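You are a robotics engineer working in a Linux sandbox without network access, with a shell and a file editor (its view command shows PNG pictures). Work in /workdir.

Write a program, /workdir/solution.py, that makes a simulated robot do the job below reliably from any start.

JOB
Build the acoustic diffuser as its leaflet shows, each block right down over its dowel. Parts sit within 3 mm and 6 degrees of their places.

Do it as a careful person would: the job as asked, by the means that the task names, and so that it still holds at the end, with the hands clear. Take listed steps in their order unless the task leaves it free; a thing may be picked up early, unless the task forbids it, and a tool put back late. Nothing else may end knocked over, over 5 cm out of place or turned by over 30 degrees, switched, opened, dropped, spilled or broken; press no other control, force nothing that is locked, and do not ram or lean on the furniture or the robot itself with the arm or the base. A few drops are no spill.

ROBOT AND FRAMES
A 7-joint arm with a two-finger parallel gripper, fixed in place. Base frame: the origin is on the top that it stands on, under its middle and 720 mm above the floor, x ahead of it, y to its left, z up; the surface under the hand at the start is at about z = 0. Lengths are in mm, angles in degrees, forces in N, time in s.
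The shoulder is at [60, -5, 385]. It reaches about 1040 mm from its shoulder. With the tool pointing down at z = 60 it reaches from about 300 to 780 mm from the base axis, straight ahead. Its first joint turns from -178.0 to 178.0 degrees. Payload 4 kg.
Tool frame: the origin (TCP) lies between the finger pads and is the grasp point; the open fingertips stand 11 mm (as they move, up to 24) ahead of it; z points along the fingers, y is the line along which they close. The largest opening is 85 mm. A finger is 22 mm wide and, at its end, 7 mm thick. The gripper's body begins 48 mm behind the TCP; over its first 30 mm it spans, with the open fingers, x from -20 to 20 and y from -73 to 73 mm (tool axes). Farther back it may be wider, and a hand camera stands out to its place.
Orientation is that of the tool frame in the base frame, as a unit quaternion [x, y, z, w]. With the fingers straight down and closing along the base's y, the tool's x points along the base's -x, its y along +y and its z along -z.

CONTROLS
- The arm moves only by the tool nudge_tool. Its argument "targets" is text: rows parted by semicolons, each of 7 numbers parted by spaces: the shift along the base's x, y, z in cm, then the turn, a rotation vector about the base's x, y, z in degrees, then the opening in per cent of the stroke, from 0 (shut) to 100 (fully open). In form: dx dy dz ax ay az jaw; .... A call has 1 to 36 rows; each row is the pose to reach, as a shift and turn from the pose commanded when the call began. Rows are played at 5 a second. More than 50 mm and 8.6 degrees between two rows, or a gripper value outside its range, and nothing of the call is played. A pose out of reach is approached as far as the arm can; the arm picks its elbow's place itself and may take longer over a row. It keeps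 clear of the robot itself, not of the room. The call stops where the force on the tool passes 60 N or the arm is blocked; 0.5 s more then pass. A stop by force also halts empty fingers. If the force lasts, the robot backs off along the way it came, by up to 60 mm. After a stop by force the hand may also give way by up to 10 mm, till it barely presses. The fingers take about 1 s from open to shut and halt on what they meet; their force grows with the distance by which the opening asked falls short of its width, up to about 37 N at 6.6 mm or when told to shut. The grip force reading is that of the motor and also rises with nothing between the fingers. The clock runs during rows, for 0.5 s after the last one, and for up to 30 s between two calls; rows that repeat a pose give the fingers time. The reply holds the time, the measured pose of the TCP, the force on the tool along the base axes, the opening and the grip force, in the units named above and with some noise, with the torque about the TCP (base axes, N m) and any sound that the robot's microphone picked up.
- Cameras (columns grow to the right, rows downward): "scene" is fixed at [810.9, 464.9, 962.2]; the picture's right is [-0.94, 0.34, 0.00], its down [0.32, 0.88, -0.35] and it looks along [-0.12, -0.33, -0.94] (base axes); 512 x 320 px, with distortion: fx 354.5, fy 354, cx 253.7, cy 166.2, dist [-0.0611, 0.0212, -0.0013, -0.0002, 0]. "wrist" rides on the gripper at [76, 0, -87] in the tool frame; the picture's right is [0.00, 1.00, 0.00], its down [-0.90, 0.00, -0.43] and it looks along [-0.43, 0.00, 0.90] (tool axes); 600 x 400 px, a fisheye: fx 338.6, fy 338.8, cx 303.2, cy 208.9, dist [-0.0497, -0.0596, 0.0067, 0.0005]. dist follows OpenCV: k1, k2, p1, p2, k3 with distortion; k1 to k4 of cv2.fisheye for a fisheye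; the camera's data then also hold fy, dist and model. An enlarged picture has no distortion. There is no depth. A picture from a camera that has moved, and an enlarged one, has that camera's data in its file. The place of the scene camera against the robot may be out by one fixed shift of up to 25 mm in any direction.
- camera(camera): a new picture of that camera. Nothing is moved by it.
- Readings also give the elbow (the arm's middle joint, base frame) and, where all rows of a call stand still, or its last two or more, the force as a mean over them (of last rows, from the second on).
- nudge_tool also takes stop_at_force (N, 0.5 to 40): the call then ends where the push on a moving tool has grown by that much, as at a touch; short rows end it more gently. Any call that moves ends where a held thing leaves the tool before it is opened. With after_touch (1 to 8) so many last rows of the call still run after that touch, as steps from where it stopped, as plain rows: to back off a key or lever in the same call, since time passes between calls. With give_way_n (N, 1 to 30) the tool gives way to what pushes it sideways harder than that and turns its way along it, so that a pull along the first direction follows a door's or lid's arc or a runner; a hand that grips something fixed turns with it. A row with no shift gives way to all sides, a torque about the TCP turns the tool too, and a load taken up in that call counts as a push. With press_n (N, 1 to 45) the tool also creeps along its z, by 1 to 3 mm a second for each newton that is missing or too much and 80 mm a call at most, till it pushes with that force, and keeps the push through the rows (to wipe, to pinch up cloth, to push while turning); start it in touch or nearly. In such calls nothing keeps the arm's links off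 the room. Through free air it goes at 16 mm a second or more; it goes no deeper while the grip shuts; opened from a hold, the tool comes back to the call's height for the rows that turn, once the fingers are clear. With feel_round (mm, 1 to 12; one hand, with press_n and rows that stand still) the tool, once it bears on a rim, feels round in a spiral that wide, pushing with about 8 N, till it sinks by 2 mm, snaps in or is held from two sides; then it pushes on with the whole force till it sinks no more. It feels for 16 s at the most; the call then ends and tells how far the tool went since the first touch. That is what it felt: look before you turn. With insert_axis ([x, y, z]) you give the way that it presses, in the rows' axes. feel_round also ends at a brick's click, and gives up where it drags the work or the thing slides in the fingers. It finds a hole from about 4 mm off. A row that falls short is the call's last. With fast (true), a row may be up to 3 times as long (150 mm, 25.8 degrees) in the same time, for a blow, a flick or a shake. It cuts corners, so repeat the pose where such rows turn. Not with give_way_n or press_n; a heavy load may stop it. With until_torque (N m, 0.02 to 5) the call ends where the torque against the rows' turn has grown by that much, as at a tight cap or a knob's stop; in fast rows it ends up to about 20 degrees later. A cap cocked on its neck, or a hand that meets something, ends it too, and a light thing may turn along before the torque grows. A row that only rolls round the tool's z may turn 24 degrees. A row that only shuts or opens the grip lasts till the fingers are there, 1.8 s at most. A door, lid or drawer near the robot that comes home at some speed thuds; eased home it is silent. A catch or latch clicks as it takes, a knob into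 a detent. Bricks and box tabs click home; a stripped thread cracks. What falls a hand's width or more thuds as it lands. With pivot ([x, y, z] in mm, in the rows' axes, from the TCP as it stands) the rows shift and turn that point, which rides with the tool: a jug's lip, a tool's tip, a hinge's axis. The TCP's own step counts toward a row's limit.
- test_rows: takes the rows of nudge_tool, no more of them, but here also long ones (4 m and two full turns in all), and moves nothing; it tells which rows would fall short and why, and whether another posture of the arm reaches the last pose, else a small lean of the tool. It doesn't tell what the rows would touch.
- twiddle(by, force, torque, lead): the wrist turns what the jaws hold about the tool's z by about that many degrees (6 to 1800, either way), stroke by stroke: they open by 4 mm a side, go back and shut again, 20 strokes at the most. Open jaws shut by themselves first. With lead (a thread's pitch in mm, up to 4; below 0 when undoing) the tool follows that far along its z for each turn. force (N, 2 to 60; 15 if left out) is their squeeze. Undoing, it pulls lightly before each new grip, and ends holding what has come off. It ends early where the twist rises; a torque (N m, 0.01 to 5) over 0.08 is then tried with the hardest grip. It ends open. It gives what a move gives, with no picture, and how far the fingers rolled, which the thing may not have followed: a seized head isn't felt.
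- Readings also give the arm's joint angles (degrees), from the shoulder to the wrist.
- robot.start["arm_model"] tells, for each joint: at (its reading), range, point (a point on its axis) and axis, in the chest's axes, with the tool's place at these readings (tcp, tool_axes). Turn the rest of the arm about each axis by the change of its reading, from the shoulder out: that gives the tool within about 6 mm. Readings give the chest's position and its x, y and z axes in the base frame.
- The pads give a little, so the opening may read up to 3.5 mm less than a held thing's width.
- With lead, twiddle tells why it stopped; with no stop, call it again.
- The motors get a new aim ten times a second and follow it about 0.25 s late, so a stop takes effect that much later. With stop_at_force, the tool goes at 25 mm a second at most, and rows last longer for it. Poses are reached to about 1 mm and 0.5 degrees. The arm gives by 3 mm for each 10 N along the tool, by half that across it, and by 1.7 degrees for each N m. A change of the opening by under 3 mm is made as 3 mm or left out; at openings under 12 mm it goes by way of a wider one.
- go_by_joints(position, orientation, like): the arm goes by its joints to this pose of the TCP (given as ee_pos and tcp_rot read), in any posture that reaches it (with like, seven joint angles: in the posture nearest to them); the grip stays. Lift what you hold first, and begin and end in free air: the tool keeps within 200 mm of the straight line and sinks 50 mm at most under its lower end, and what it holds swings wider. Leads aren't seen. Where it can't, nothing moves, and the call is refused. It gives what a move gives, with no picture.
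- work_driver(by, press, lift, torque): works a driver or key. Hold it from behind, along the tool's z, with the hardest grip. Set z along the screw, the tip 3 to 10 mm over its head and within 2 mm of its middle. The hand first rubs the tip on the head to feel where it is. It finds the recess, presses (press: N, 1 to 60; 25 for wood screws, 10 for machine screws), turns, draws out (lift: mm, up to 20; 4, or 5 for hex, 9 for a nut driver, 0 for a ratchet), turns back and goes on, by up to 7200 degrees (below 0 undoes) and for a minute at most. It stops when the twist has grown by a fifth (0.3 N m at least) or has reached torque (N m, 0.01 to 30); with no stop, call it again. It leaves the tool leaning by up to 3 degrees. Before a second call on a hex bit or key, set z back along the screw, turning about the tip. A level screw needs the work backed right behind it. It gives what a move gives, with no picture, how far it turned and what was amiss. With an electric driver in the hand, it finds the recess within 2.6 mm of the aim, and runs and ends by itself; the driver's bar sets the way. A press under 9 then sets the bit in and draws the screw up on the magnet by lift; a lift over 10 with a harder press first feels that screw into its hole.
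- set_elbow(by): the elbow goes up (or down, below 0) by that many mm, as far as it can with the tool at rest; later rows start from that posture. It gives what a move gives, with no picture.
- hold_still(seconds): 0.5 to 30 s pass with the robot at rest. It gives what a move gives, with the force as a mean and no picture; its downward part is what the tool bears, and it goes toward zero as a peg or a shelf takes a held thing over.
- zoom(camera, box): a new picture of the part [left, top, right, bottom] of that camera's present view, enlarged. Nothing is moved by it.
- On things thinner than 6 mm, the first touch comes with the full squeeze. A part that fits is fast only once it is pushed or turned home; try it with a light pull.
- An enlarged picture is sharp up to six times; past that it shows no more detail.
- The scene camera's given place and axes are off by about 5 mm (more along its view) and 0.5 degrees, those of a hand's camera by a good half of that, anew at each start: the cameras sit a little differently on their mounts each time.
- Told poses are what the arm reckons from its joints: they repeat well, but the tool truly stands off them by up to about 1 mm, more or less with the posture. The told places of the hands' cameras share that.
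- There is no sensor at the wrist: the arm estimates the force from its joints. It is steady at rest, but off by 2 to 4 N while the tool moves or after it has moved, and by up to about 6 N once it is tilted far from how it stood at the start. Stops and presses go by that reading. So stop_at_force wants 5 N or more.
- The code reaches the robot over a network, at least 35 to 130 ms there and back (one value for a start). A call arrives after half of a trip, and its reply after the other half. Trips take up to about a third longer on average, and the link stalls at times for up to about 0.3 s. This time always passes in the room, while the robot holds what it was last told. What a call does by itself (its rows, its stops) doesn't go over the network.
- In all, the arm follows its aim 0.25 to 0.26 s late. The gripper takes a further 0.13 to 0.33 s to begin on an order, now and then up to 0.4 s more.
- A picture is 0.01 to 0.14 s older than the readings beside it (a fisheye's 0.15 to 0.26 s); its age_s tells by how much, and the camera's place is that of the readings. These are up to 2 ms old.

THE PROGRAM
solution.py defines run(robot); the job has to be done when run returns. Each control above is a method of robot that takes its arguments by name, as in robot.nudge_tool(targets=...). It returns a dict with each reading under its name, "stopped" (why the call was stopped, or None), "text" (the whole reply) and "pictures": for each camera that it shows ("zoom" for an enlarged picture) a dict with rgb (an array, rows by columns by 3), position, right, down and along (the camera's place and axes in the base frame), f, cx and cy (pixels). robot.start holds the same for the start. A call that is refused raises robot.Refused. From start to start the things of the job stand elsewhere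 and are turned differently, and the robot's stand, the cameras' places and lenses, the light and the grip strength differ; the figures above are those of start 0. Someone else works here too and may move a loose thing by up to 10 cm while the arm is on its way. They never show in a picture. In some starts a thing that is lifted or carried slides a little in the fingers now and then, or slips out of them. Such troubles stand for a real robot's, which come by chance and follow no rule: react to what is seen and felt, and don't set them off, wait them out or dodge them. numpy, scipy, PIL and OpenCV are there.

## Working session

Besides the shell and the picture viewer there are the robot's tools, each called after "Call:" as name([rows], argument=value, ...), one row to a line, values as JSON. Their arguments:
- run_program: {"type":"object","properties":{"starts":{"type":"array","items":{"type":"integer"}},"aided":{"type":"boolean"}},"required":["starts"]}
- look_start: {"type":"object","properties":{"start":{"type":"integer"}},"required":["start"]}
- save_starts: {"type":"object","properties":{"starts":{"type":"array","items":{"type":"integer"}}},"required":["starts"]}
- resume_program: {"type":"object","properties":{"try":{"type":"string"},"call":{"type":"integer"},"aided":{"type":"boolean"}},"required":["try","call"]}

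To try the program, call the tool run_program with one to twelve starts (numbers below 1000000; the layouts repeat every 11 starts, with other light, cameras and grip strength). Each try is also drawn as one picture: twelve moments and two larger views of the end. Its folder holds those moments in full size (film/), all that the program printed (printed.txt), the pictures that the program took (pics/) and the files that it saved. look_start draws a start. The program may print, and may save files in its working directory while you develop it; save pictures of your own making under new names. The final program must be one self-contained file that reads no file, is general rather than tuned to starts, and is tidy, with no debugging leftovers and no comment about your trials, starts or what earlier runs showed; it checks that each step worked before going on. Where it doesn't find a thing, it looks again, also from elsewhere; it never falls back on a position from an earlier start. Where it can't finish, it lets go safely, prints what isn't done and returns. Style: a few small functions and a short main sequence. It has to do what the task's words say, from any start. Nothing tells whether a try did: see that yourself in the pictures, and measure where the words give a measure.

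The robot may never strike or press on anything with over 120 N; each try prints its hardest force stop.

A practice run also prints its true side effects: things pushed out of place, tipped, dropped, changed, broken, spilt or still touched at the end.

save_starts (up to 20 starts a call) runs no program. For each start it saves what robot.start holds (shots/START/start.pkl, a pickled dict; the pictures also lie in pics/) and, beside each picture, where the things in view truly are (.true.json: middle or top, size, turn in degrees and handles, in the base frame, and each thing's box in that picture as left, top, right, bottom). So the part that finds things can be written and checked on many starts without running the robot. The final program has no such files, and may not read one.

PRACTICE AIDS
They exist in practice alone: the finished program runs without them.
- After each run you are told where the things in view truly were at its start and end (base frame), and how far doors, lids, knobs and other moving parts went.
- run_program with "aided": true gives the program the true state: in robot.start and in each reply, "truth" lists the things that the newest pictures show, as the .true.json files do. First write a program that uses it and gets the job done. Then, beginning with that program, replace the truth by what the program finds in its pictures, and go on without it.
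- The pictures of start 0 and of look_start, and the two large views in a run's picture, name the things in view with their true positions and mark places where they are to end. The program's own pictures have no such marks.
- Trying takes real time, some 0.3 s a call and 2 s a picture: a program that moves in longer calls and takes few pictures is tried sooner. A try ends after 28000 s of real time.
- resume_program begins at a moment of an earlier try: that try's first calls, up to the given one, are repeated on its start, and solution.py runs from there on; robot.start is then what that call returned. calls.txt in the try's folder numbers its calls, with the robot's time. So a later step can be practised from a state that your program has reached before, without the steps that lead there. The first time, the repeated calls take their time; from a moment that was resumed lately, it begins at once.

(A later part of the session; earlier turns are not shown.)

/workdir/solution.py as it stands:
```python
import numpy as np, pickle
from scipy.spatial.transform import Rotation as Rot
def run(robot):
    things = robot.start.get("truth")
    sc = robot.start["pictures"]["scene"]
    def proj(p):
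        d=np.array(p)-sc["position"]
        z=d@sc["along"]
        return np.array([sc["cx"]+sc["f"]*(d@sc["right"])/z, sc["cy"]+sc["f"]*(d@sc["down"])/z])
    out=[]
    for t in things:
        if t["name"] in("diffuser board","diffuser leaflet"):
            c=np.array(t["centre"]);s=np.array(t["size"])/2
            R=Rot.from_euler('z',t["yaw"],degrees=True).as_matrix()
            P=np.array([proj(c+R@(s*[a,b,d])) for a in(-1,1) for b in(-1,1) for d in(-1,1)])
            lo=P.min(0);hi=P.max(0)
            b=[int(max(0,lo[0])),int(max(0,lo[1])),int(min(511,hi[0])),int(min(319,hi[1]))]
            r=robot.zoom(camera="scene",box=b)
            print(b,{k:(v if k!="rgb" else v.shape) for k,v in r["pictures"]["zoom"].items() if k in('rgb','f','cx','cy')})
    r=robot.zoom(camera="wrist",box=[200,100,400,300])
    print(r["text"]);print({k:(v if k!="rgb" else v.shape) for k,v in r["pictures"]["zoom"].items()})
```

View /workdir/tmp/a.png

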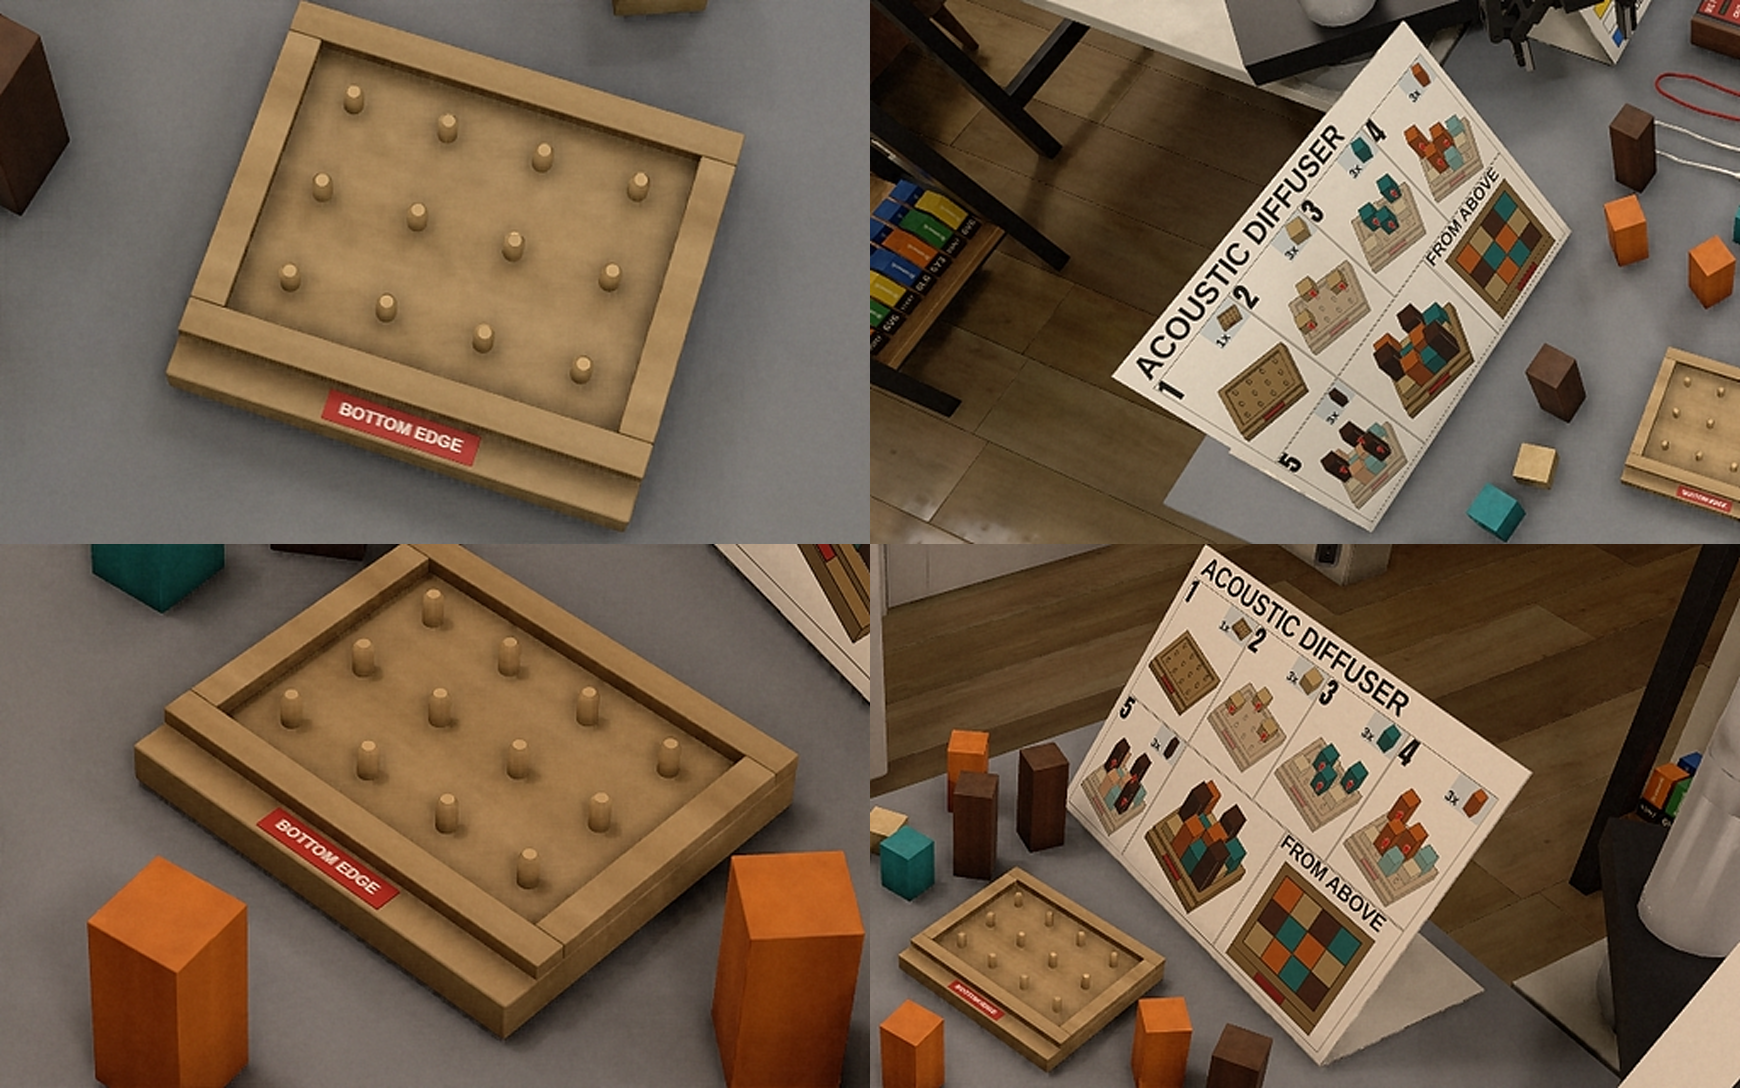

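View /workdir/runs/003_start2/film.png

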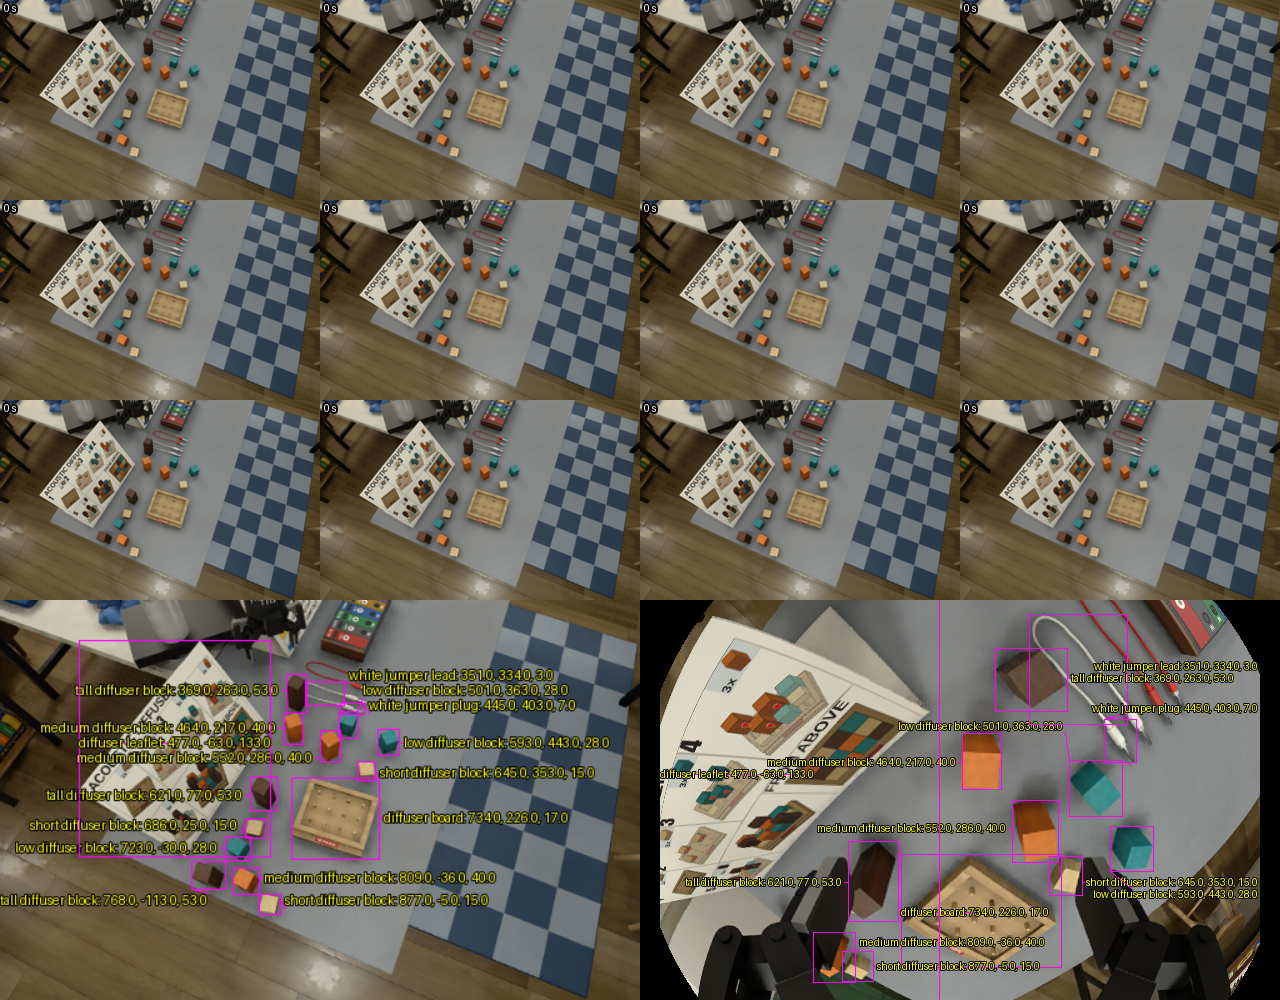

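```bash
cd /workdir; mkdir -p dev; cat > dev/lib0.py <<'E'
import numpy as np, pickle, time
from scipy.spatial.transform import Rotation as Rot
def wrap(a,p=360.): return (a+p/2)%p-p/2
def tool_axes(h,l):
    h,l=np.radians([h,l]); d=np.array([np.cos(h),np.sin(h),0]); u=np.array([0,0,1.])
    x=np.cos(l)*d+np.sin(l)*u; z=np.sin(l)*d-np.cos(l)*u
    return np.column_stack([x,np.cross(z,x),z])
class Arm:
    def __init__(s,robot):
        s.r=robot; s.jaw=100; s.take(robot.start); s.log=[]
    def take(s,rep):
        s.rep=rep; s.p=np.array(rep['ee_pos'],float); s.R=Rot.from_quat(rep['tcp_rot']).as_matrix(); s.q=np.array(rep['joint angles']); return rep
    def hl(s):
        y=s.R[:,1]; h=np.degrees(np.arctan2(y[1],y[0]))+90
        d=np.array([np.cos(np.radians(h)),np.sin(np.radians(h)),0])
        return wrap(h),np.degrees(np.arctan2(s.R[:,2]@d,-s.R[2,2]))
    def rows(s,poses,**kw):
        for i in range(0,len(poses),36):
            t='; '.join(' '.join('%.3f'%v for v in [*((p-s.p)/10),*Rot.from_matrix(R@s.R.T).as_rotvec(degrees=True),s.jaw]) for p,R in poses[i:i+36])
            s.take(s.r.nudge_tool(targets=t,**kw))
            if s.rep['stopped']: print('STOP',s.rep['stopped']); break
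        return s.rep
    def go(s,p,h,l,step=40,hold=1,**kw):
        p=np.array(p,float); h0,l0=s.hl()
        az0=np.degrees(np.arctan2(s.p[1],s.p[0]-60)); az1=np.degrees(np.arctan2(p[1],p[0]-60))
        r0=s.q[6]+wrap(az0-h0-s.q[6]); r1=wrap(az1-h)
        dh=(az1-az0)-(r1-r0)
        n=int(max(np.linalg.norm(p-s.p)/step,np.hypot(dh,l-l0)/7.5))+1
        P=[(s.p+(p-s.p)*t,tool_axes(h0+dh*t,l0+(l-l0)*t)) for t in np.linspace(0,1,n+1)[1:]]
        return s.rows(P+P[-1:]*hold,**kw)
    def grip(s,mm):
        s.jaw=mm/85*100; return s.rows([(s.p,s.R)])
    def show(s,tag=''):
        r=s.rep; print(tag,r['time'],r['ee_pos'],np.round(s.hl(),2),'F',r['force'],'op',r['opening'],r['grip_force'],'q',r['joint angles'],'elb',r['elbow'],list(r.get('pictures',{})))
E
cat dev/lib0.py > solution.py; cat >> solution.py <<'E'
def run(robot):
    import sys
    sys.stdout=open('log.txt','w')
    T=robot.start['truth']; a=Arm(robot); a.show('start')
    B=[t for t in T if t['name']=='diffuser board'][0]; L=[t for t in T if t['name']=='diffuser leaflet'][0]
    c=np.array(B['centre']); az=np.degrees(np.arctan2(c[1],c[0]-60))
    h,l=a.hl(); a.rows([(a.p+[0,0,d],a.R) for d in (25,50,75,75)]); a.show('up'); print(a.rep['text'])
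    a.take(robot.set_elbow(by=200)); a.show('elbow'); print(a.rep['text'])
    a.go([c[0]-20,c[1],330],az,25); a.show('over')
    robot.zoom(camera='wrist',box=[0,0,600,400])
    a.go([c[0],c[1],150],az,25); a.show('low')
    r=robot.zoom(camera='wrist',box=[100,0,500,400]); print(r['text'],r['pictures']['zoom']['f'])
    r=robot.zoom(camera='wrist',box=[200,100,400,300]); print(r['text'])
    sc=robot.start['pictures']['scene']
    def proj(p):
        d=np.array(p)-sc["position"]; z=d@sc["along"]
        return np.array([sc["cx"]+sc["f"]*(d@sc["right"])/z, sc["cy"]+sc["f"]*(d@sc["down"])/z])
    def zs(p,w):
        u=proj(p); robot.zoom(camera='scene',box=[int(v) for v in np.clip([u[0]-w*1.6,u[1]-w,u[0]+w*1.6,u[1]+w],0,[511,319,511,319])])
    zs(a.p-a.R[:,2]*100,60)
    a.grip(55); a.show('g55'); print(a.rep['text'])
    for dh in(-80,80):
        a.go([c[0],c[1],150],az+dh,0); a.show('low%d'%dh)
        r=robot.zoom(camera='wrist',box=[150,50,450,350])
        zs(a.p-a.R[:,2]*100,60)
    hh=L['yaw']-90
    a.go([c[0],c[1],200],hh,0); a.show('leaf')
    r=robot.zoom(camera='wrist',box=[100,0,500,400])
    print(robot.test_rows(targets='30 0 0 0 0 0 50')['text'])
    sys.stdout.flush()
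E
```

```text
(no output)
```

Call:
run_program(starts=[7], aided=true)

```text
start 7: the program ran to its end; ended at 10 s after 18 calls; force stops 0; side effects: none; picture: runs/004_start7/film.png
truly, at the start (base frame, mm): diffuser board middle [612.0, 119.0, 17.0], turned 151.0 degrees; short diffuser block middle [797.0, 230.0, 15.0], turned 150.0 degrees; short diffuser block middle [596.0, 354.0, 15.0], turned -38.0 degrees; short diffuser block middle [801.0, -24.0, 15.0], turned -10.0 degrees; low diffuser block middle [514.0, 344.0, 28.0], turned -129.0 degrees; low diffuser block middle [759.0, 29.0, 28.0], turned 65.0 degrees; low diffuser block middle [453.0, 310.0, 28.0], turned 128.0 degrees; medium diffuser block middle [677.0, 277.0, 40.0], turned 159.0 degrees; medium diffuser block middle [736.0, -113.0, 40.0], turned 98.0 degrees; medium diffuser block middle [479.0, 212.0, 40.0], turned -70.0 degrees; tall diffuser block middle [649.0, -77.0, 53.0], turned 126.0 degrees; tall diffuser block middle [414.0, 254.0, 53.0], turned -10.0 degrees; tall diffuser block middle [702.0, -15.0, 53.0], turned -175.0 degrees; diffuser leaflet middle [424.0, -54.0, 133.0], turned 135.0 degrees
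truly, at the end (base frame, mm): diffuser board middle [612.0, 119.0, 17.0], turned 151.0 degrees; short diffuser block middle [797.0, 230.0, 15.0], turned 150.0 degrees; short diffuser block middle [596.0, 354.0, 15.0], turned -38.0 degrees; short diffuser block middle [801.0, -24.0, 15.0], turned -10.0 degrees; low diffuser block middle [514.0, 344.0, 28.0], turned -129.0 degrees; low diffuser block middle [759.0, 29.0, 28.0], turned 65.0 degrees; low diffuser block middle [453.0, 310.0, 28.0], turned 128.0 degrees; medium diffuser block middle [677.0, 277.0, 40.0], turned 159.0 degrees; medium diffuser block middle [736.0, -113.0, 40.0], turned 98.0 degrees; medium diffuser block middle [479.0, 212.0, 40.0], turned -70.0 degrees; tall diffuser block middle [649.0, -77.0, 53.0], turned 126.0 degrees; tall diffuser block middle [414.0, 254.0, 53.0], turned -10.0 degrees; tall diffuser block middle [702.0, -15.0, 53.0], turned -175.0 degrees; diffuser leaflet middle [424.0, -54.0, 133.0], turned 135.0 degrees
```

```bash
cd /workdir; cd runs/004_start7; ls . pics | tr '\n' ' '; cat log.txt; cat calls.txt | tr '\n' ';'
```

```text
.: calls.txt film film.png log.txt pics printed.txt solution.py  pics: 000_scene.json 000_scene.png 000_wrist.json 000_wrist.png 005_zoom.json 005_zoom.png 007_zoom.json 007_zoom.png 008_zoom.json 008_zoom.png 009_zoom.json 009_zoom.png 012_zoom.json 012_zoom.png 013_zoom.json 013_zoom.png 015_zoom.json 015_zoom.png 016_zoom.json 016_zoom.png 018_zoom.json 018_zoom.png start 0.0 [418.6, -227.5, 302.2] [ 1.7989e+02 -1.1000e-01] F [0.0, 0.0, 0.0] op 85.0 0.1 q [-16.1, 22.3, 22.7, 100.3, -9.9, 59.3, -137.8] elb [214.1, -51.1, 773.1] ['scene', 'wrist']
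up 1.4 [417.9, -227.1, 377.9] [ 1.7989e+02 -1.1000e-01] F [-0.6, 1.6, -1.7] op 85.0 0.1 q [-14.7, 17.8, 24.2, 91.7, -7.6, 72.0, -139.9] elb [184.9, -38.9, 784.9] []
time: 1.4
ee_pos: [417.9, -227.1, 377.9]
tcp_rot: [0.001, 1.0, -0.001, 0.001]
force: [-0.6, 1.6, -1.7]
ft_torque: [-0.27, 0.0, 0.12]
opening: 85.0
grip_force: 0.1
joint angles: [-14.7, 17.8, 24.2, 91.7, -7.6, 72.0, -139.9]
elbow: [184.9, -38.9, 784.9]
joints allow a turn about the tool's z of: [40.0, -360.0]
chest position: [-0.2, -0.2, 384.7]
chest axes: [[1.0, 0.0, 0.0], [0.0, 1.0, 0.0], [0.0, 0.0, 1.0]]
elbow 2.2 [417.9, -227.1, 377.6] [ 1.7989e+02 -1.1000e-01] F [-0.4, 1.7, -1.6] op 85.0 0.1 q [-14.7, 17.8, 24.2, 91.7, -7.6, 72.0, -139.9] elb [184.9, -38.9, 784.9] []
time: 2.2
ee_pos: [417.9, -227.1, 377.6]
tcp_rot: [0.001, 1.0, 0.0, 0.001]
force: [-0.4, 1.7, -1.6]
ft_torque: [-0.28, 0.03, 0.14]
opening: 85.0
grip_force: 0.1
joint angles: [-14.7, 17.8, 24.2, 91.7, -7.6, 72.0, -139.9]
elbow: [184.9, -38.9, 784.9]
out of reach, approached as far as the arm can: row 1
chest position: [-0.2, -0.2, 384.7]
chest axes: [[1.0, 0.0, 0.0], [0.0, 1.0, 0.0], [0.0, 0.0, 1.0]]
over 5.2 [487.1, -89.3, 357.6] [112.99   9.83] F [-0.3, 0.6, 0.0] op 85.0 0.1 q [24.8, 62.8, 108.5, 87.2, -61.6, 117.7, -175.4] elb [407.8, 146.1, 571.9] []
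low 6.0 [487.2, -89.5, 356.4] [112.98  10.05] F [-0.3, 1.1, 0.2] op 85.0 0.0 q [24.7, 62.8, 108.4, 87.3, -61.6, 117.5, -175.3] elb [407.8, 145.1, 572.1] []
0.95 times; it has an f, cx and cy of its own 322.3
2.77 times; it has an f, cx and cy of its own
g55 7.6 [487.2, -89.6, 356.3] [112.99   9.99] F [0.0, 1.0, 0.0] op 55.3 0.1 q [24.8, 62.8, 108.4, 87.3, -61.6, 117.5, -175.3] elb [407.8, 145.1, 572.1] []
time: 7.6
ee_pos: [487.2, -89.6, 356.3]
tcp_rot: [0.55, 0.831, 0.049, -0.072]
force: [0.0, 1.0, 0.0]
mean force: [-0.18, 0.95, 0.06]
ft_torque: [-0.14, 0.03, 0.2]
opening: 55.3
grip_force: 0.1
joint angles: [24.8, 62.8, 108.4, 87.3, -61.6, 117.5, -175.3]
elbow: [407.8, 145.1, 572.1]
joints allow a turn about the tool's z of: [0.0, -360.0]
chest position: [-0.2, -0.2, 384.7]
chest axes: [[1.0, 0.0, 0.0], [0.0, 1.0, 0.0], [0.0, 0.0, 1.0]]
low-80 8.3 [485.8, -88.7, 355.4] [112.52  10.  ] F [-0.4, 1.0, 0.1] op 55.3 0.1 q [25.0, 62.9, 108.5, 87.8, -61.5, 117.4, -175.5] elb [407.9, 146.9, 571.0] []
low80 9.2 [487.8, -83.3, 347.7] [112.14   9.42] F [-1.2, 0.5, -1.4] op 55.3 0.0 q [25.9, 64.4, 109.8, 89.4, -63.0, 117.5, -175.4] elb [409.9, 153.8, 560.9] []
leaf 10.1 [487.8, -83.3, 347.7] [112.14   9.42] F [-1.4, 0.5, -1.3] op 55.3 0.1 q [25.8, 64.4, 109.8, 89.3, -63.0, 117.5, -175.4] elb [409.9, 153.8, 560.9] []
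would fall short: row 1 (row 1: joint 6, 7 at its end (1 is at the shoulder); short by 298.0 mm and 0.0 degrees; no clear posture reaches the last pose from here; it does with the tool turned by [11.0, -27.0, -5.0] degrees about the base axes)
1 1.4 s nudge_tool;2 2.2 s set_elbow;3 5.2 s nudge_tool;4 5.2 s zoom;5 6.0 s nudge_tool;6 6.1 s zoom;7 6.2 s zoom;8 6.2 s zoom;9 7.6 s nudge_tool;10 8.3 s nudge_tool;11 8.4 s zoom;12 8.4 s zoom;13 9.2 s nudge_tool;14 9.2 s zoom;15 9.3 s zoom;16 10.1 s nudge_tool;17 10.1 s zoom;18 10.2 s test_rows;
```

```bash
cd /workdir; python3 - <<'E'
for f in('dev/lib0.py','solution.py'):
    s=open(f).read()
    s=s.replace("r0=s.q[6]+wrap(az0-h0-s.q[6]); r1=wrap(az1-h)","r0=s.q[6]+wrap(h0-az0-s.q[6]); r1=wrap(h-az1)").replace("dh=(az1-az0)-(r1-r0)","dh=(az1-az0)+(r1-r0)")
    s=s.replace("; print(a.rep['text'])","").replace("np.round(s.hl(),2)","[round(float(v),2) for v in s.hl()]")
    open(f,'w').write(s)
E
```

```text
(no output)
```

Call:
run_program(starts=[7], aided=true)

```text
start 7: the program ran to its end; ended at 22 s after 18 calls; force stops 0; side effects: none; picture: runs/005_start7/film.png
truly, at the start (base frame, mm): diffuser board middle [612.0, 119.0, 17.0], turned 151.0 degrees; short diffuser block middle [797.0, 230.0, 15.0], turned 150.0 degrees; short diffuser block middle [596.0, 354.0, 15.0], turned -38.0 degrees; short diffuser block middle [801.0, -24.0, 15.0], turned -10.0 degrees; low diffuser block middle [514.0, 344.0, 28.0], turned -129.0 degrees; low diffuser block middle [759.0, 29.0, 28.0], turned 65.0 degrees; low diffuser block middle [453.0, 310.0, 28.0], turned 128.0 degrees; medium diffuser block middle [677.0, 277.0, 40.0], turned 159.0 degrees; medium diffuser block middle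 [736.0, -113.0, 40.0], turned 98.0 degrees; medium diffuser block middle [479.0, 212.0, 40.0], turned -70.0 degrees; tall diffuser block middle [649.0, -77.0, 53.0], turned 126.0 degrees; tall diffuser block middle [414.0, 254.0, 53.0], turned -10.0 degrees; tall diffuser block middle [702.0, -15.0, 53.0], turned -175.0 degrees; diffuser leaflet middle [424.0, -54.0, 133.0], turned 135.0 degrees
truly, at the end (base frame, mm): diffuser board middle [612.0, 119.0, 17.0], turned 151.0 degrees; short diffuser block middle [797.0, 230.0, 15.0], turned 150.0 degrees; short diffuser block middle [596.0, 354.0, 15.0], turned -38.0 degrees; short diffuser block middle [801.0, -24.0, 15.0], turned -10.0 degrees; low diffuser block middle [514.0, 344.0, 28.0], turned -129.0 degrees; low diffuser block middle [759.0, 29.0, 28.0], turned 65.0 degrees; low diffuser block middle [453.0, 310.0, 28.0], turned 128.0 degrees; medium diffuser block middle [677.0, 277.0, 40.0], turned 159.0 degrees; medium diffuser block middle [736.0, -113.0, 40.0], turned 98.0 degrees; medium diffuser block middle [479.0, 212.0, 40.0], turned -70.0 degrees; tall diffuser block middle [649.0, -77.0, 53.0], turned 126.0 degrees; tall diffuser block middle [414.0, 254.0, 53.0], turned -10.0 degrees; tall diffuser block middle [702.0, -15.0, 53.0], turned -175.0 degrees; diffuser leaflet middle [424.0, -54.0, 133.0], turned 135.0 degrees; white jumper plug middle [445.0, 403.0, 7.0], turned 135.0 degrees; white jumper lead middle [351.0, 334.0, 3.0]
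```

```bash
cd /workdir; cat > dev/mont.py <<'E'
import sys,cv2,numpy as np
def mont(fs,out,n=3,h=500):
    ims=[]
    for f in fs:
        a=cv2.imread(f) if isinstance(f,str) else f
        s=h/a.shape[0]; a=cv2.resize(a,None,fx=s,fy=s,interpolation=cv2.INTER_AREA if s<1 else cv2.INTER_CUBIC)
        if isinstance(f,str): cv2.putText(a,f.split('/')[-1][:-4],(5,18),0,0.6,(0,255,255),2)
        ims.append(a)
    rows=[np.hstack(ims[i:i+n]) for i in range(0,len(ims),n)]
    w=max(r.shape[1] for r in rows)
    cv2.imwrite(out,np.vstack([np.pad(r,((0,0),(0,w-r.shape[1]),(0,0))) for r in rows]))
if __name__=='__main__': mont(sys.argv[3:],'/workdir/tmp/a.png',int(sys.argv[1]),int(sys.argv[2]))
E
cd runs/005_start7; cat log.txt; python3 ../../dev/mont.py 3 450 pics/*zoom.png
```

```text
start 0.0 [418.6, -227.5, 302.2] [179.89, -0.11] F [0.0, 0.0, 0.0] op 85.0 0.1 q [-16.1, 22.3, 22.7, 100.3, -9.9, 59.3, -137.8] elb [214.1, -51.1, 773.1] ['scene', 'wrist']
up 1.4 [417.9, -227.1, 377.9] [179.89, -0.11] F [-0.6, 1.6, -1.7] op 85.0 0.1 q [-14.7, 17.8, 24.2, 91.7, -7.6, 72.0, -139.9] elb [184.9, -38.9, 784.9] []
elbow 2.2 [417.9, -227.1, 377.6] [179.89, -0.11] F [-0.6, 1.5, -1.7] op 85.0 0.1 q [-14.7, 17.8, 24.2, 91.7, -7.6, 72.0, -139.9] elb [184.9, -38.9, 784.9] []
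over 8.2 [592.6, 118.7, 330.1] [12.18, 24.83] F [-0.3, 1.3, -1.3] op 85.0 0.1 q [-6.0, 23.2, -25.6, 100.7, 20.3, 34.6, -17.7] elb [220.8, -22.9, 772.9] []
low 10.0 [611.7, 119.0, 149.6] [12.2, 25.26] F [0.1, 1.3, -0.8] op 85.0 0.1 q [8.1, 41.3, -5.3, 108.9, 30.2, 5.5, -28.7] elb [335.1, 34.1, 700.8] []
0.95 times; it has an f, cx and cy of its own 322.3
2.77 times; it has an f, cx and cy of its own
g55 11.5 [611.8, 118.9, 149.7] [12.2, 25.26] F [0.2, 1.2, -0.9] op 55.3 0.0 q [8.2, 41.2, -5.3, 108.9, 30.2, 5.5, -28.7] elb [335.0, 33.9, 702.1] []
low-80 14.7 [612.5, 118.7, 150.3] [-67.83, 0.06] F [-0.4, 0.6, -1.3] op 55.3 0.1 q [14.9, 49.6, 5.2, 79.4, -4.9, 51.3, -76.3] elb [371.2, 76.9, 657.1] []
low80 20.0 [611.9, 119.6, 149.8] [92.27, -0.09] F [-0.6, 1.2, -0.4] op 55.3 0.1 q [-6.1, 55.3, -35.5, 78.8, 35.0, 56.9, 55.3] elb [401.1, -42.9, 628.1] []
leaf 22.2 [611.7, 119.1, 199.7] [44.67, -0.02] F [-0.6, 0.9, -2.4] op 55.3 0.2 q [-1.5, 48.6, -25.6, 76.4, 21.7, 59.9, 17.3] elb [374.2, -13.9, 664.9] []
would fall short: row 1 (row 1: joint 4 at its end (1 is at the shoulder); short by 137.0 mm and 0.0 degrees; no clear posture reaches the last pose from here)
```

View /workdir/tmp/a.png

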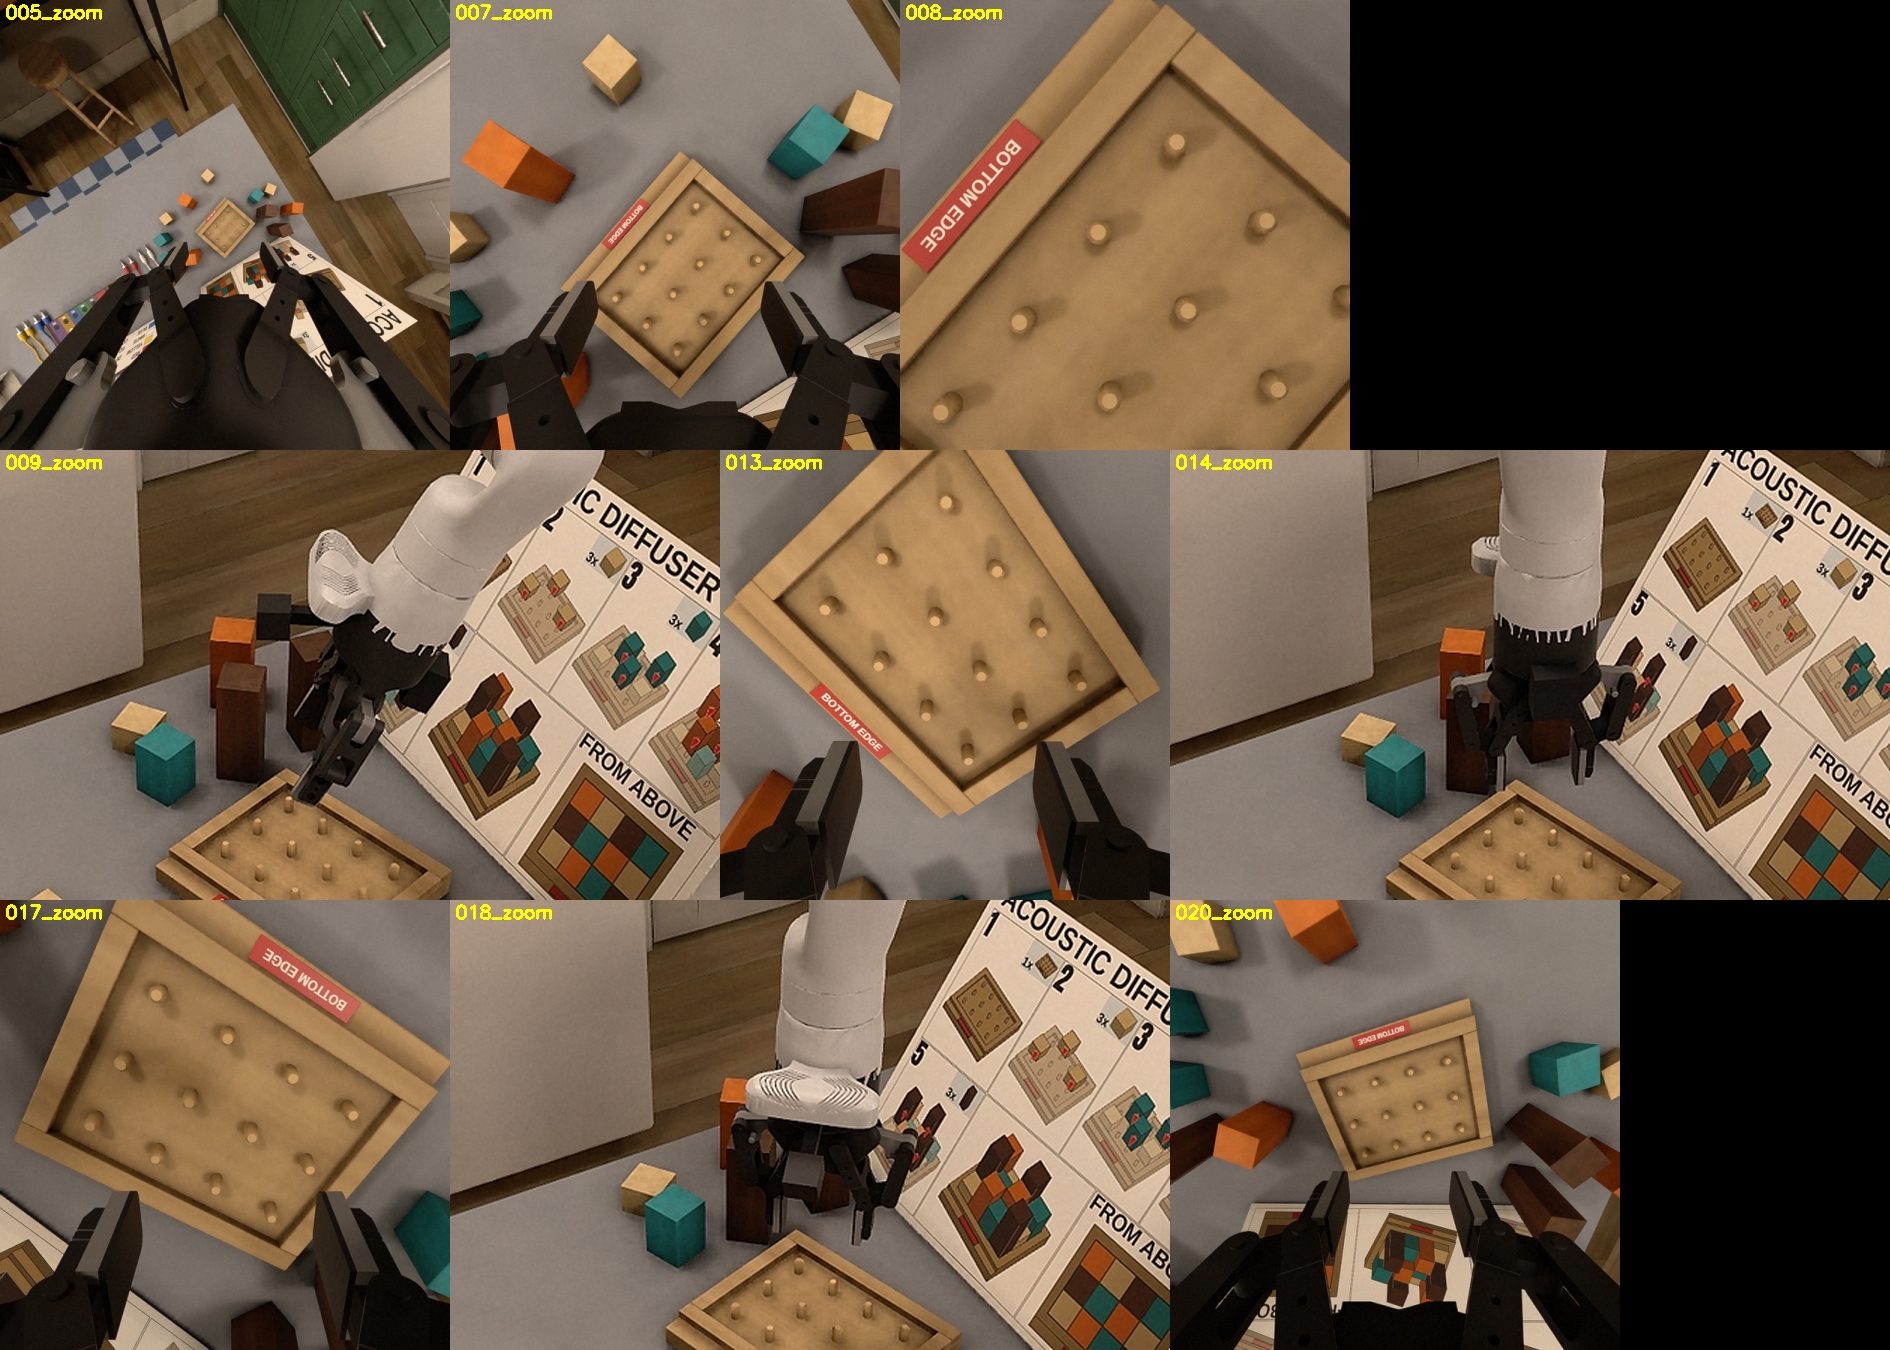

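```bash
cd /workdir; cat > dev/pio.py <<'E'
import json,cv2,numpy as np
def load(f):
    d=json.load(open(f[:-4]+'.json'))
    p={k:(np.array(v) if isinstance(v,list) else v) for k,v in d.items()}
    p['rgb']=cv2.imread(f)[...,::-1].copy(); return p
def proj(p,X):
    d=X-p['position']; z=d@p['along']
    return np.stack([p['cx']+p['f']*(d@p['right'])/z,p['cy']+p['f']*(d@p['down'])/z],-1)
E
cat > tmp/m.py <<'E'
import sys; sys.path.insert(0,'dev')
from pio import *; from mont import mont
from scipy.spatial.transform import Rotation as Rot
R=Rot.from_euler('z',151,degrees=True).as_matrix(); c=np.array([612,119,0.])
ims=[]
for n in('013','017'):
    p=load(f'runs/005_start7/pics/{n}_zoom.png'); print({k:v for k,v in p.items() if k!='rgb'})
    for z in(18,28,34):
        g=np.arange(-100,100,1/3.); X=np.stack([*np.meshgrid(g,-g),np.full((600,600),z)],-1)@R.T+c
        uv=proj(p,X).astype(np.float32); a=cv2.remap(p['rgb'],uv[...,0],uv[...,1],cv2.INTER_CUBIC)[...,::-1].copy()
        for k in range(-80,81,20):
            cv2.line(a,(300+3*k,0),(300+3*k,600),(255,255,0),1); cv2.line(a,(0,300+3*k),(600,300+3*k),(255,255,0),1)
        ims.append(a)
mont(ims,'tmp/a.png',3,600)
E
python3 tmp/m.py
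```

```text
{'position': array([641.6,  47.9, 237.8]), 'right': array([-0.926 , -0.3775,  0.0018]), 'down': array([-0.3407,  0.8377,  0.4271]), 'along': array([-0.1627,  0.3948, -0.9043]), 'f': 554.5, 'cx': 307.8, 'cy': 321.6, 'age_s': 0.192}
{'position': array([608.8, 195.6, 237.2]), 'right': array([0.9993, 0.038 , 0.0041]), 'down': array([ 0.0324, -0.9007,  0.4332]), 'along': array([ 0.0202, -0.4326, -0.9013]), 'f': 554.5, 'cx': 307.8, 'cy': 321.6, 'age_s': 0.197}
```

View /workdir/tmp/a.png

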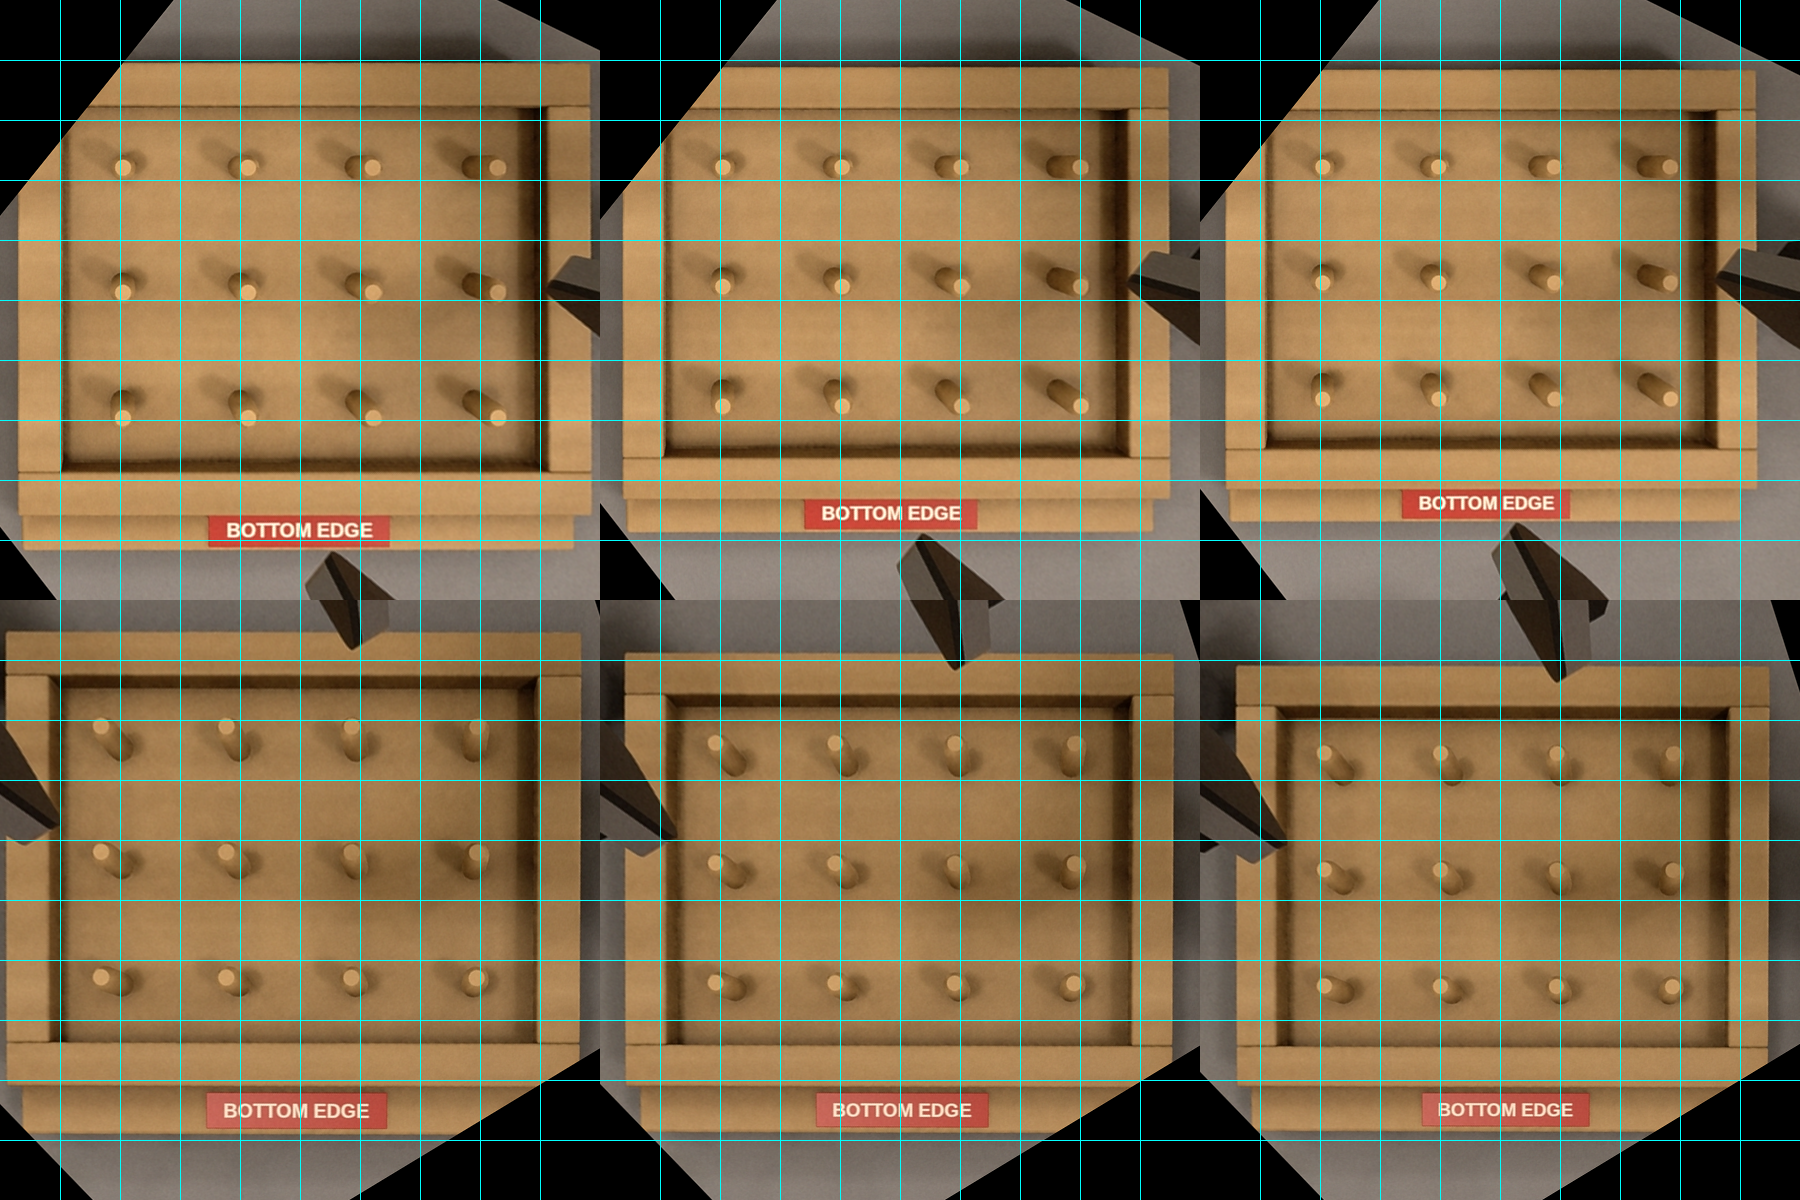

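```bash
cd /workdir; cat > tmp/m.py <<'E'
import sys; sys.path.insert(0,'dev')
from pio import *; from mont import mont
from scipy.spatial.transform import Rotation as Rot
from scipy.optimize import least_squares
R0=Rot.from_euler('z',151,degrees=True).as_matrix(); c=np.array([612,119,0.])
pics=[load(f'runs/005_start7/pics/{n}_zoom.png') for n in('008','013','017','020','007')]+[load('runs/003_start7/pics/001_zoom.png')]
names='zb zf zd pitch r yc ix iy oy ly lx l0 l1'.split()
D0=np.array([18,26,34,39,2.7,8,78.5,59,73,-81,30,-79,-67.])
def model(D):
    zb,zf,zd,pitch,r,yc,ix,iy,oy,ly,lx,l0,l1=D
    P=[];T=[];ID=[]
    def seg(a,b,i,n=24):
        a=np.array(a,float);b=np.array(b,float); t=np.linspace(.04,.96,n)[:,None]
        P.append(a+(b-a)*t);T.append(np.tile((b-a)/np.linalg.norm(b-a),(n,1)));ID.extend([i]*n)
    for k,(x,y) in enumerate(((92.5,oy),(ix,iy))):
        for s in(-1,1):
            seg([s*x,yc-y,zf],[s*x,yc+y,zf],k); seg([-x,yc+s*y,zf],[x,yc+s*y,zf],k)
    seg([-92.5,ly,zb],[92.5,ly,zb],2)
    for s in(-1,1): seg([s*92.5,ly,zb],[s*92.5,yc-oy-3,zb],2,5); seg([s*lx,l0,zb],[s*lx,l1,zb],4,4)
    seg([-lx,l0,zb],[lx,l0,zb],4,8)
    a=np.arange(12)*np.pi/6
    for i in range(4):
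        for j in range(3):
            P.append(np.c_[(i-1.5)*pitch+r*np.cos(a),yc+(j-1)*pitch+r*np.sin(a),zd+0*a]);T.append(np.c_[-np.sin(a),np.cos(a),0*a]);ID.extend([3]*12)
    return np.vstack(P),np.vstack(T),np.array(ID)
def world(x,k,P):
    v=x[len(D0)+6*k:][:6]
    return (P@Rot.from_rotvec(v[3:]/100).as_matrix().T+v[:3])@R0.T+c
def edges(p,u,n,r):
    im=cv2.GaussianBlur(p['rgb'].astype(np.float32),(0,0),0.7)
    s=np.arange(-r,r+.01,.5); t=n[:,::-1]*[1,-1]; prof=0
    for k in(-1,0,1):
        q=(u[:,None]+s[None,:,None]*n[:,None]+k*t[:,None]).astype(np.float32)
        prof=prof+cv2.remap(im,q[...,0],q[...,1],cv2.INTER_CUBIC,borderMode=cv2.BORDER_REPLICATE)/3
    g=np.linalg.norm(prof[:,2:]-prof[:,:-2],axis=2); s=s[1:-1]
    pk=(g[:,1:-1]>=g[:,2:])&(g[:,1:-1]>g[:,:-2]); sc=np.where(pk,g[:,1:-1]*np.exp(-.5*(s[1:-1]/(r*.7))**2),0)
    i=sc.argmax(1)+1; k=np.arange(len(u)); a,b,cc=g[k,i-1],g[k,i],g[k,i+1]
    ok=(sc.max(1)>3)&(prof.sum(2).min(1)>110)&(u>5).all(1)&(u<np.array(im.shape[1::-1])-5).all(1)
    return s[i]+.5*.5*(a-cc)/(a-2*b+cc-1e-9),ok
x=np.r_[D0,np.zeros(6*len(pics))]
# coarse start per picture
for k,p in enumerate(pics):
    im=cv2.GaussianBlur(p['rgb'].astype(np.float32),(0,0),1.5); gx=cv2.Sobel(im,-1,1,0);gy=cv2.Sobel(im,-1,0,1)
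    P,T,ID=model(D0); W=P@R0.T+c; u=proj(p,W); d=proj(p,W+T@R0.T)-u; n=d[:,::-1]*[1,-1]/np.linalg.norm(d,axis=1)[:,None]
    best=[]
    w=8 if k<5 else 26
    for dz in np.arange(-9,10,3):
      for dx in np.arange(-w,w+.1,1):
        for dy in np.arange(-w,w+.1,1):
            u=np.clip(proj(p,(P+[dx,dy,dz])@R0.T+c).round().astype(int),0,np.array(im.shape[1::-1])-1)
            g=np.linalg.norm(gx[u[:,1],u[:,0]]*n[:,:1]+gy[u[:,1],u[:,0]]*n[:,1:],axis=1); best.append((np.minimum(g,60).mean(),dx,dy,dz))
    x[len(D0)+6*k:][:3]=max(best)[1:]
for it,r in enumerate((6,4,4,3,3,2.5,2.5,2.5)):
    P,T,ID=model(x[:len(D0)]); C=[]
    for k,p in enumerate(pics):
        u=proj(p,world(x,k,P)); d=proj(p,world(x,k,P+T*.1))-u; n=d[:,::-1]*[1,-1]/np.linalg.norm(d,axis=1)[:,None]
        o,ok=edges(p,u,n,r); C.append((u+o[:,None]*n,n,ok))
    def res(x):
        P=model(x[:len(D0)])[0]
        return np.concatenate([((proj(p,world(x,k,P))-C[k][0])*C[k][1]).sum(1)[C[k][2]] for k,p in enumerate(pics)]+[(x[:len(D0)]-D0)*np.where(np.isin(np.arange(len(D0)),[2,5]),100,(3 if it<2 else .05))])
    s=least_squares(res,x,loss='cauchy',f_scale=.5); x=s.x
print(dict(zip(names,x.round(2).tolist()))); print(x[len(D0):].reshape(-1,6).round(2)); print(np.median(abs(s.fun)))
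ims=[]
for k,p in enumerate(pics):
    a=cv2.resize(p['rgb'][...,::-1],None,fx=2,fy=2); u=proj(p,world(x,k,P)); e=((u-C[k][0])*C[k][1]).sum(1)
    print(k,[round(float(np.median(abs(e[(ID==i)&C[k][2]]))),2) for i in range(5)])
    for q,ok,ee in zip(u,C[k][2],e): cv2.circle(a,tuple((q*2+.5).round().astype(int).tolist()),2,(0,255,0) if ok and abs(ee)<.6 else (0,0,255),-1)
    ims.append(a)
mont(ims[1:3],'tmp/a.png',2,800)
E
python3 tmp/m.py
```

```text
{'zb': 19.21, 'zf': 27.47, 'zd': 34.0, 'pitch': 39.15, 'r': 2.49, 'yc': 8.0, 'ix': 78.78, 'iy': 59.18, 'oy': 72.87, 'ly': -80.91, 'lx': 30.32, 'l0': -79.44, 'l1': -66.98}
[[ 1.020e+00 -1.000e+00 -2.430e+00 -3.600e-01 -8.200e-01  2.000e-01]
 [-5.500e-01 -2.860e+00 -2.550e+00 -5.900e-01  1.800e-01 -1.000e-02]
 [-1.000e+00  3.160e+00 -2.190e+00  6.700e-01 -2.400e-01 -2.900e-01]
 [ 1.530e+00  1.950e+00 -2.880e+00  4.000e-01 -5.500e-01  5.000e-02]
 [ 9.900e-01 -1.440e+00 -2.350e+00 -1.400e-01 -7.300e-01  2.500e-01]
 [-2.620e+00  1.914e+01  7.000e+00  4.100e-01 -2.200e-01 -1.400e-01]]
0.07665861520964173
0 [0.32, 0.12, 0.14, 0.07, 0.3]
1 [0.11, 0.06, 0.08, 0.06, 1.01]
2 [0.09, 0.11, 0.13, 0.06, 0.36]
3 [0.08, 0.06, 0.08, 0.09, 0.31]
4 [0.06, 0.07, 0.07, 0.06, 0.05]
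5 [0.06, 0.05, 0.13, 0.09, 1.2]
```

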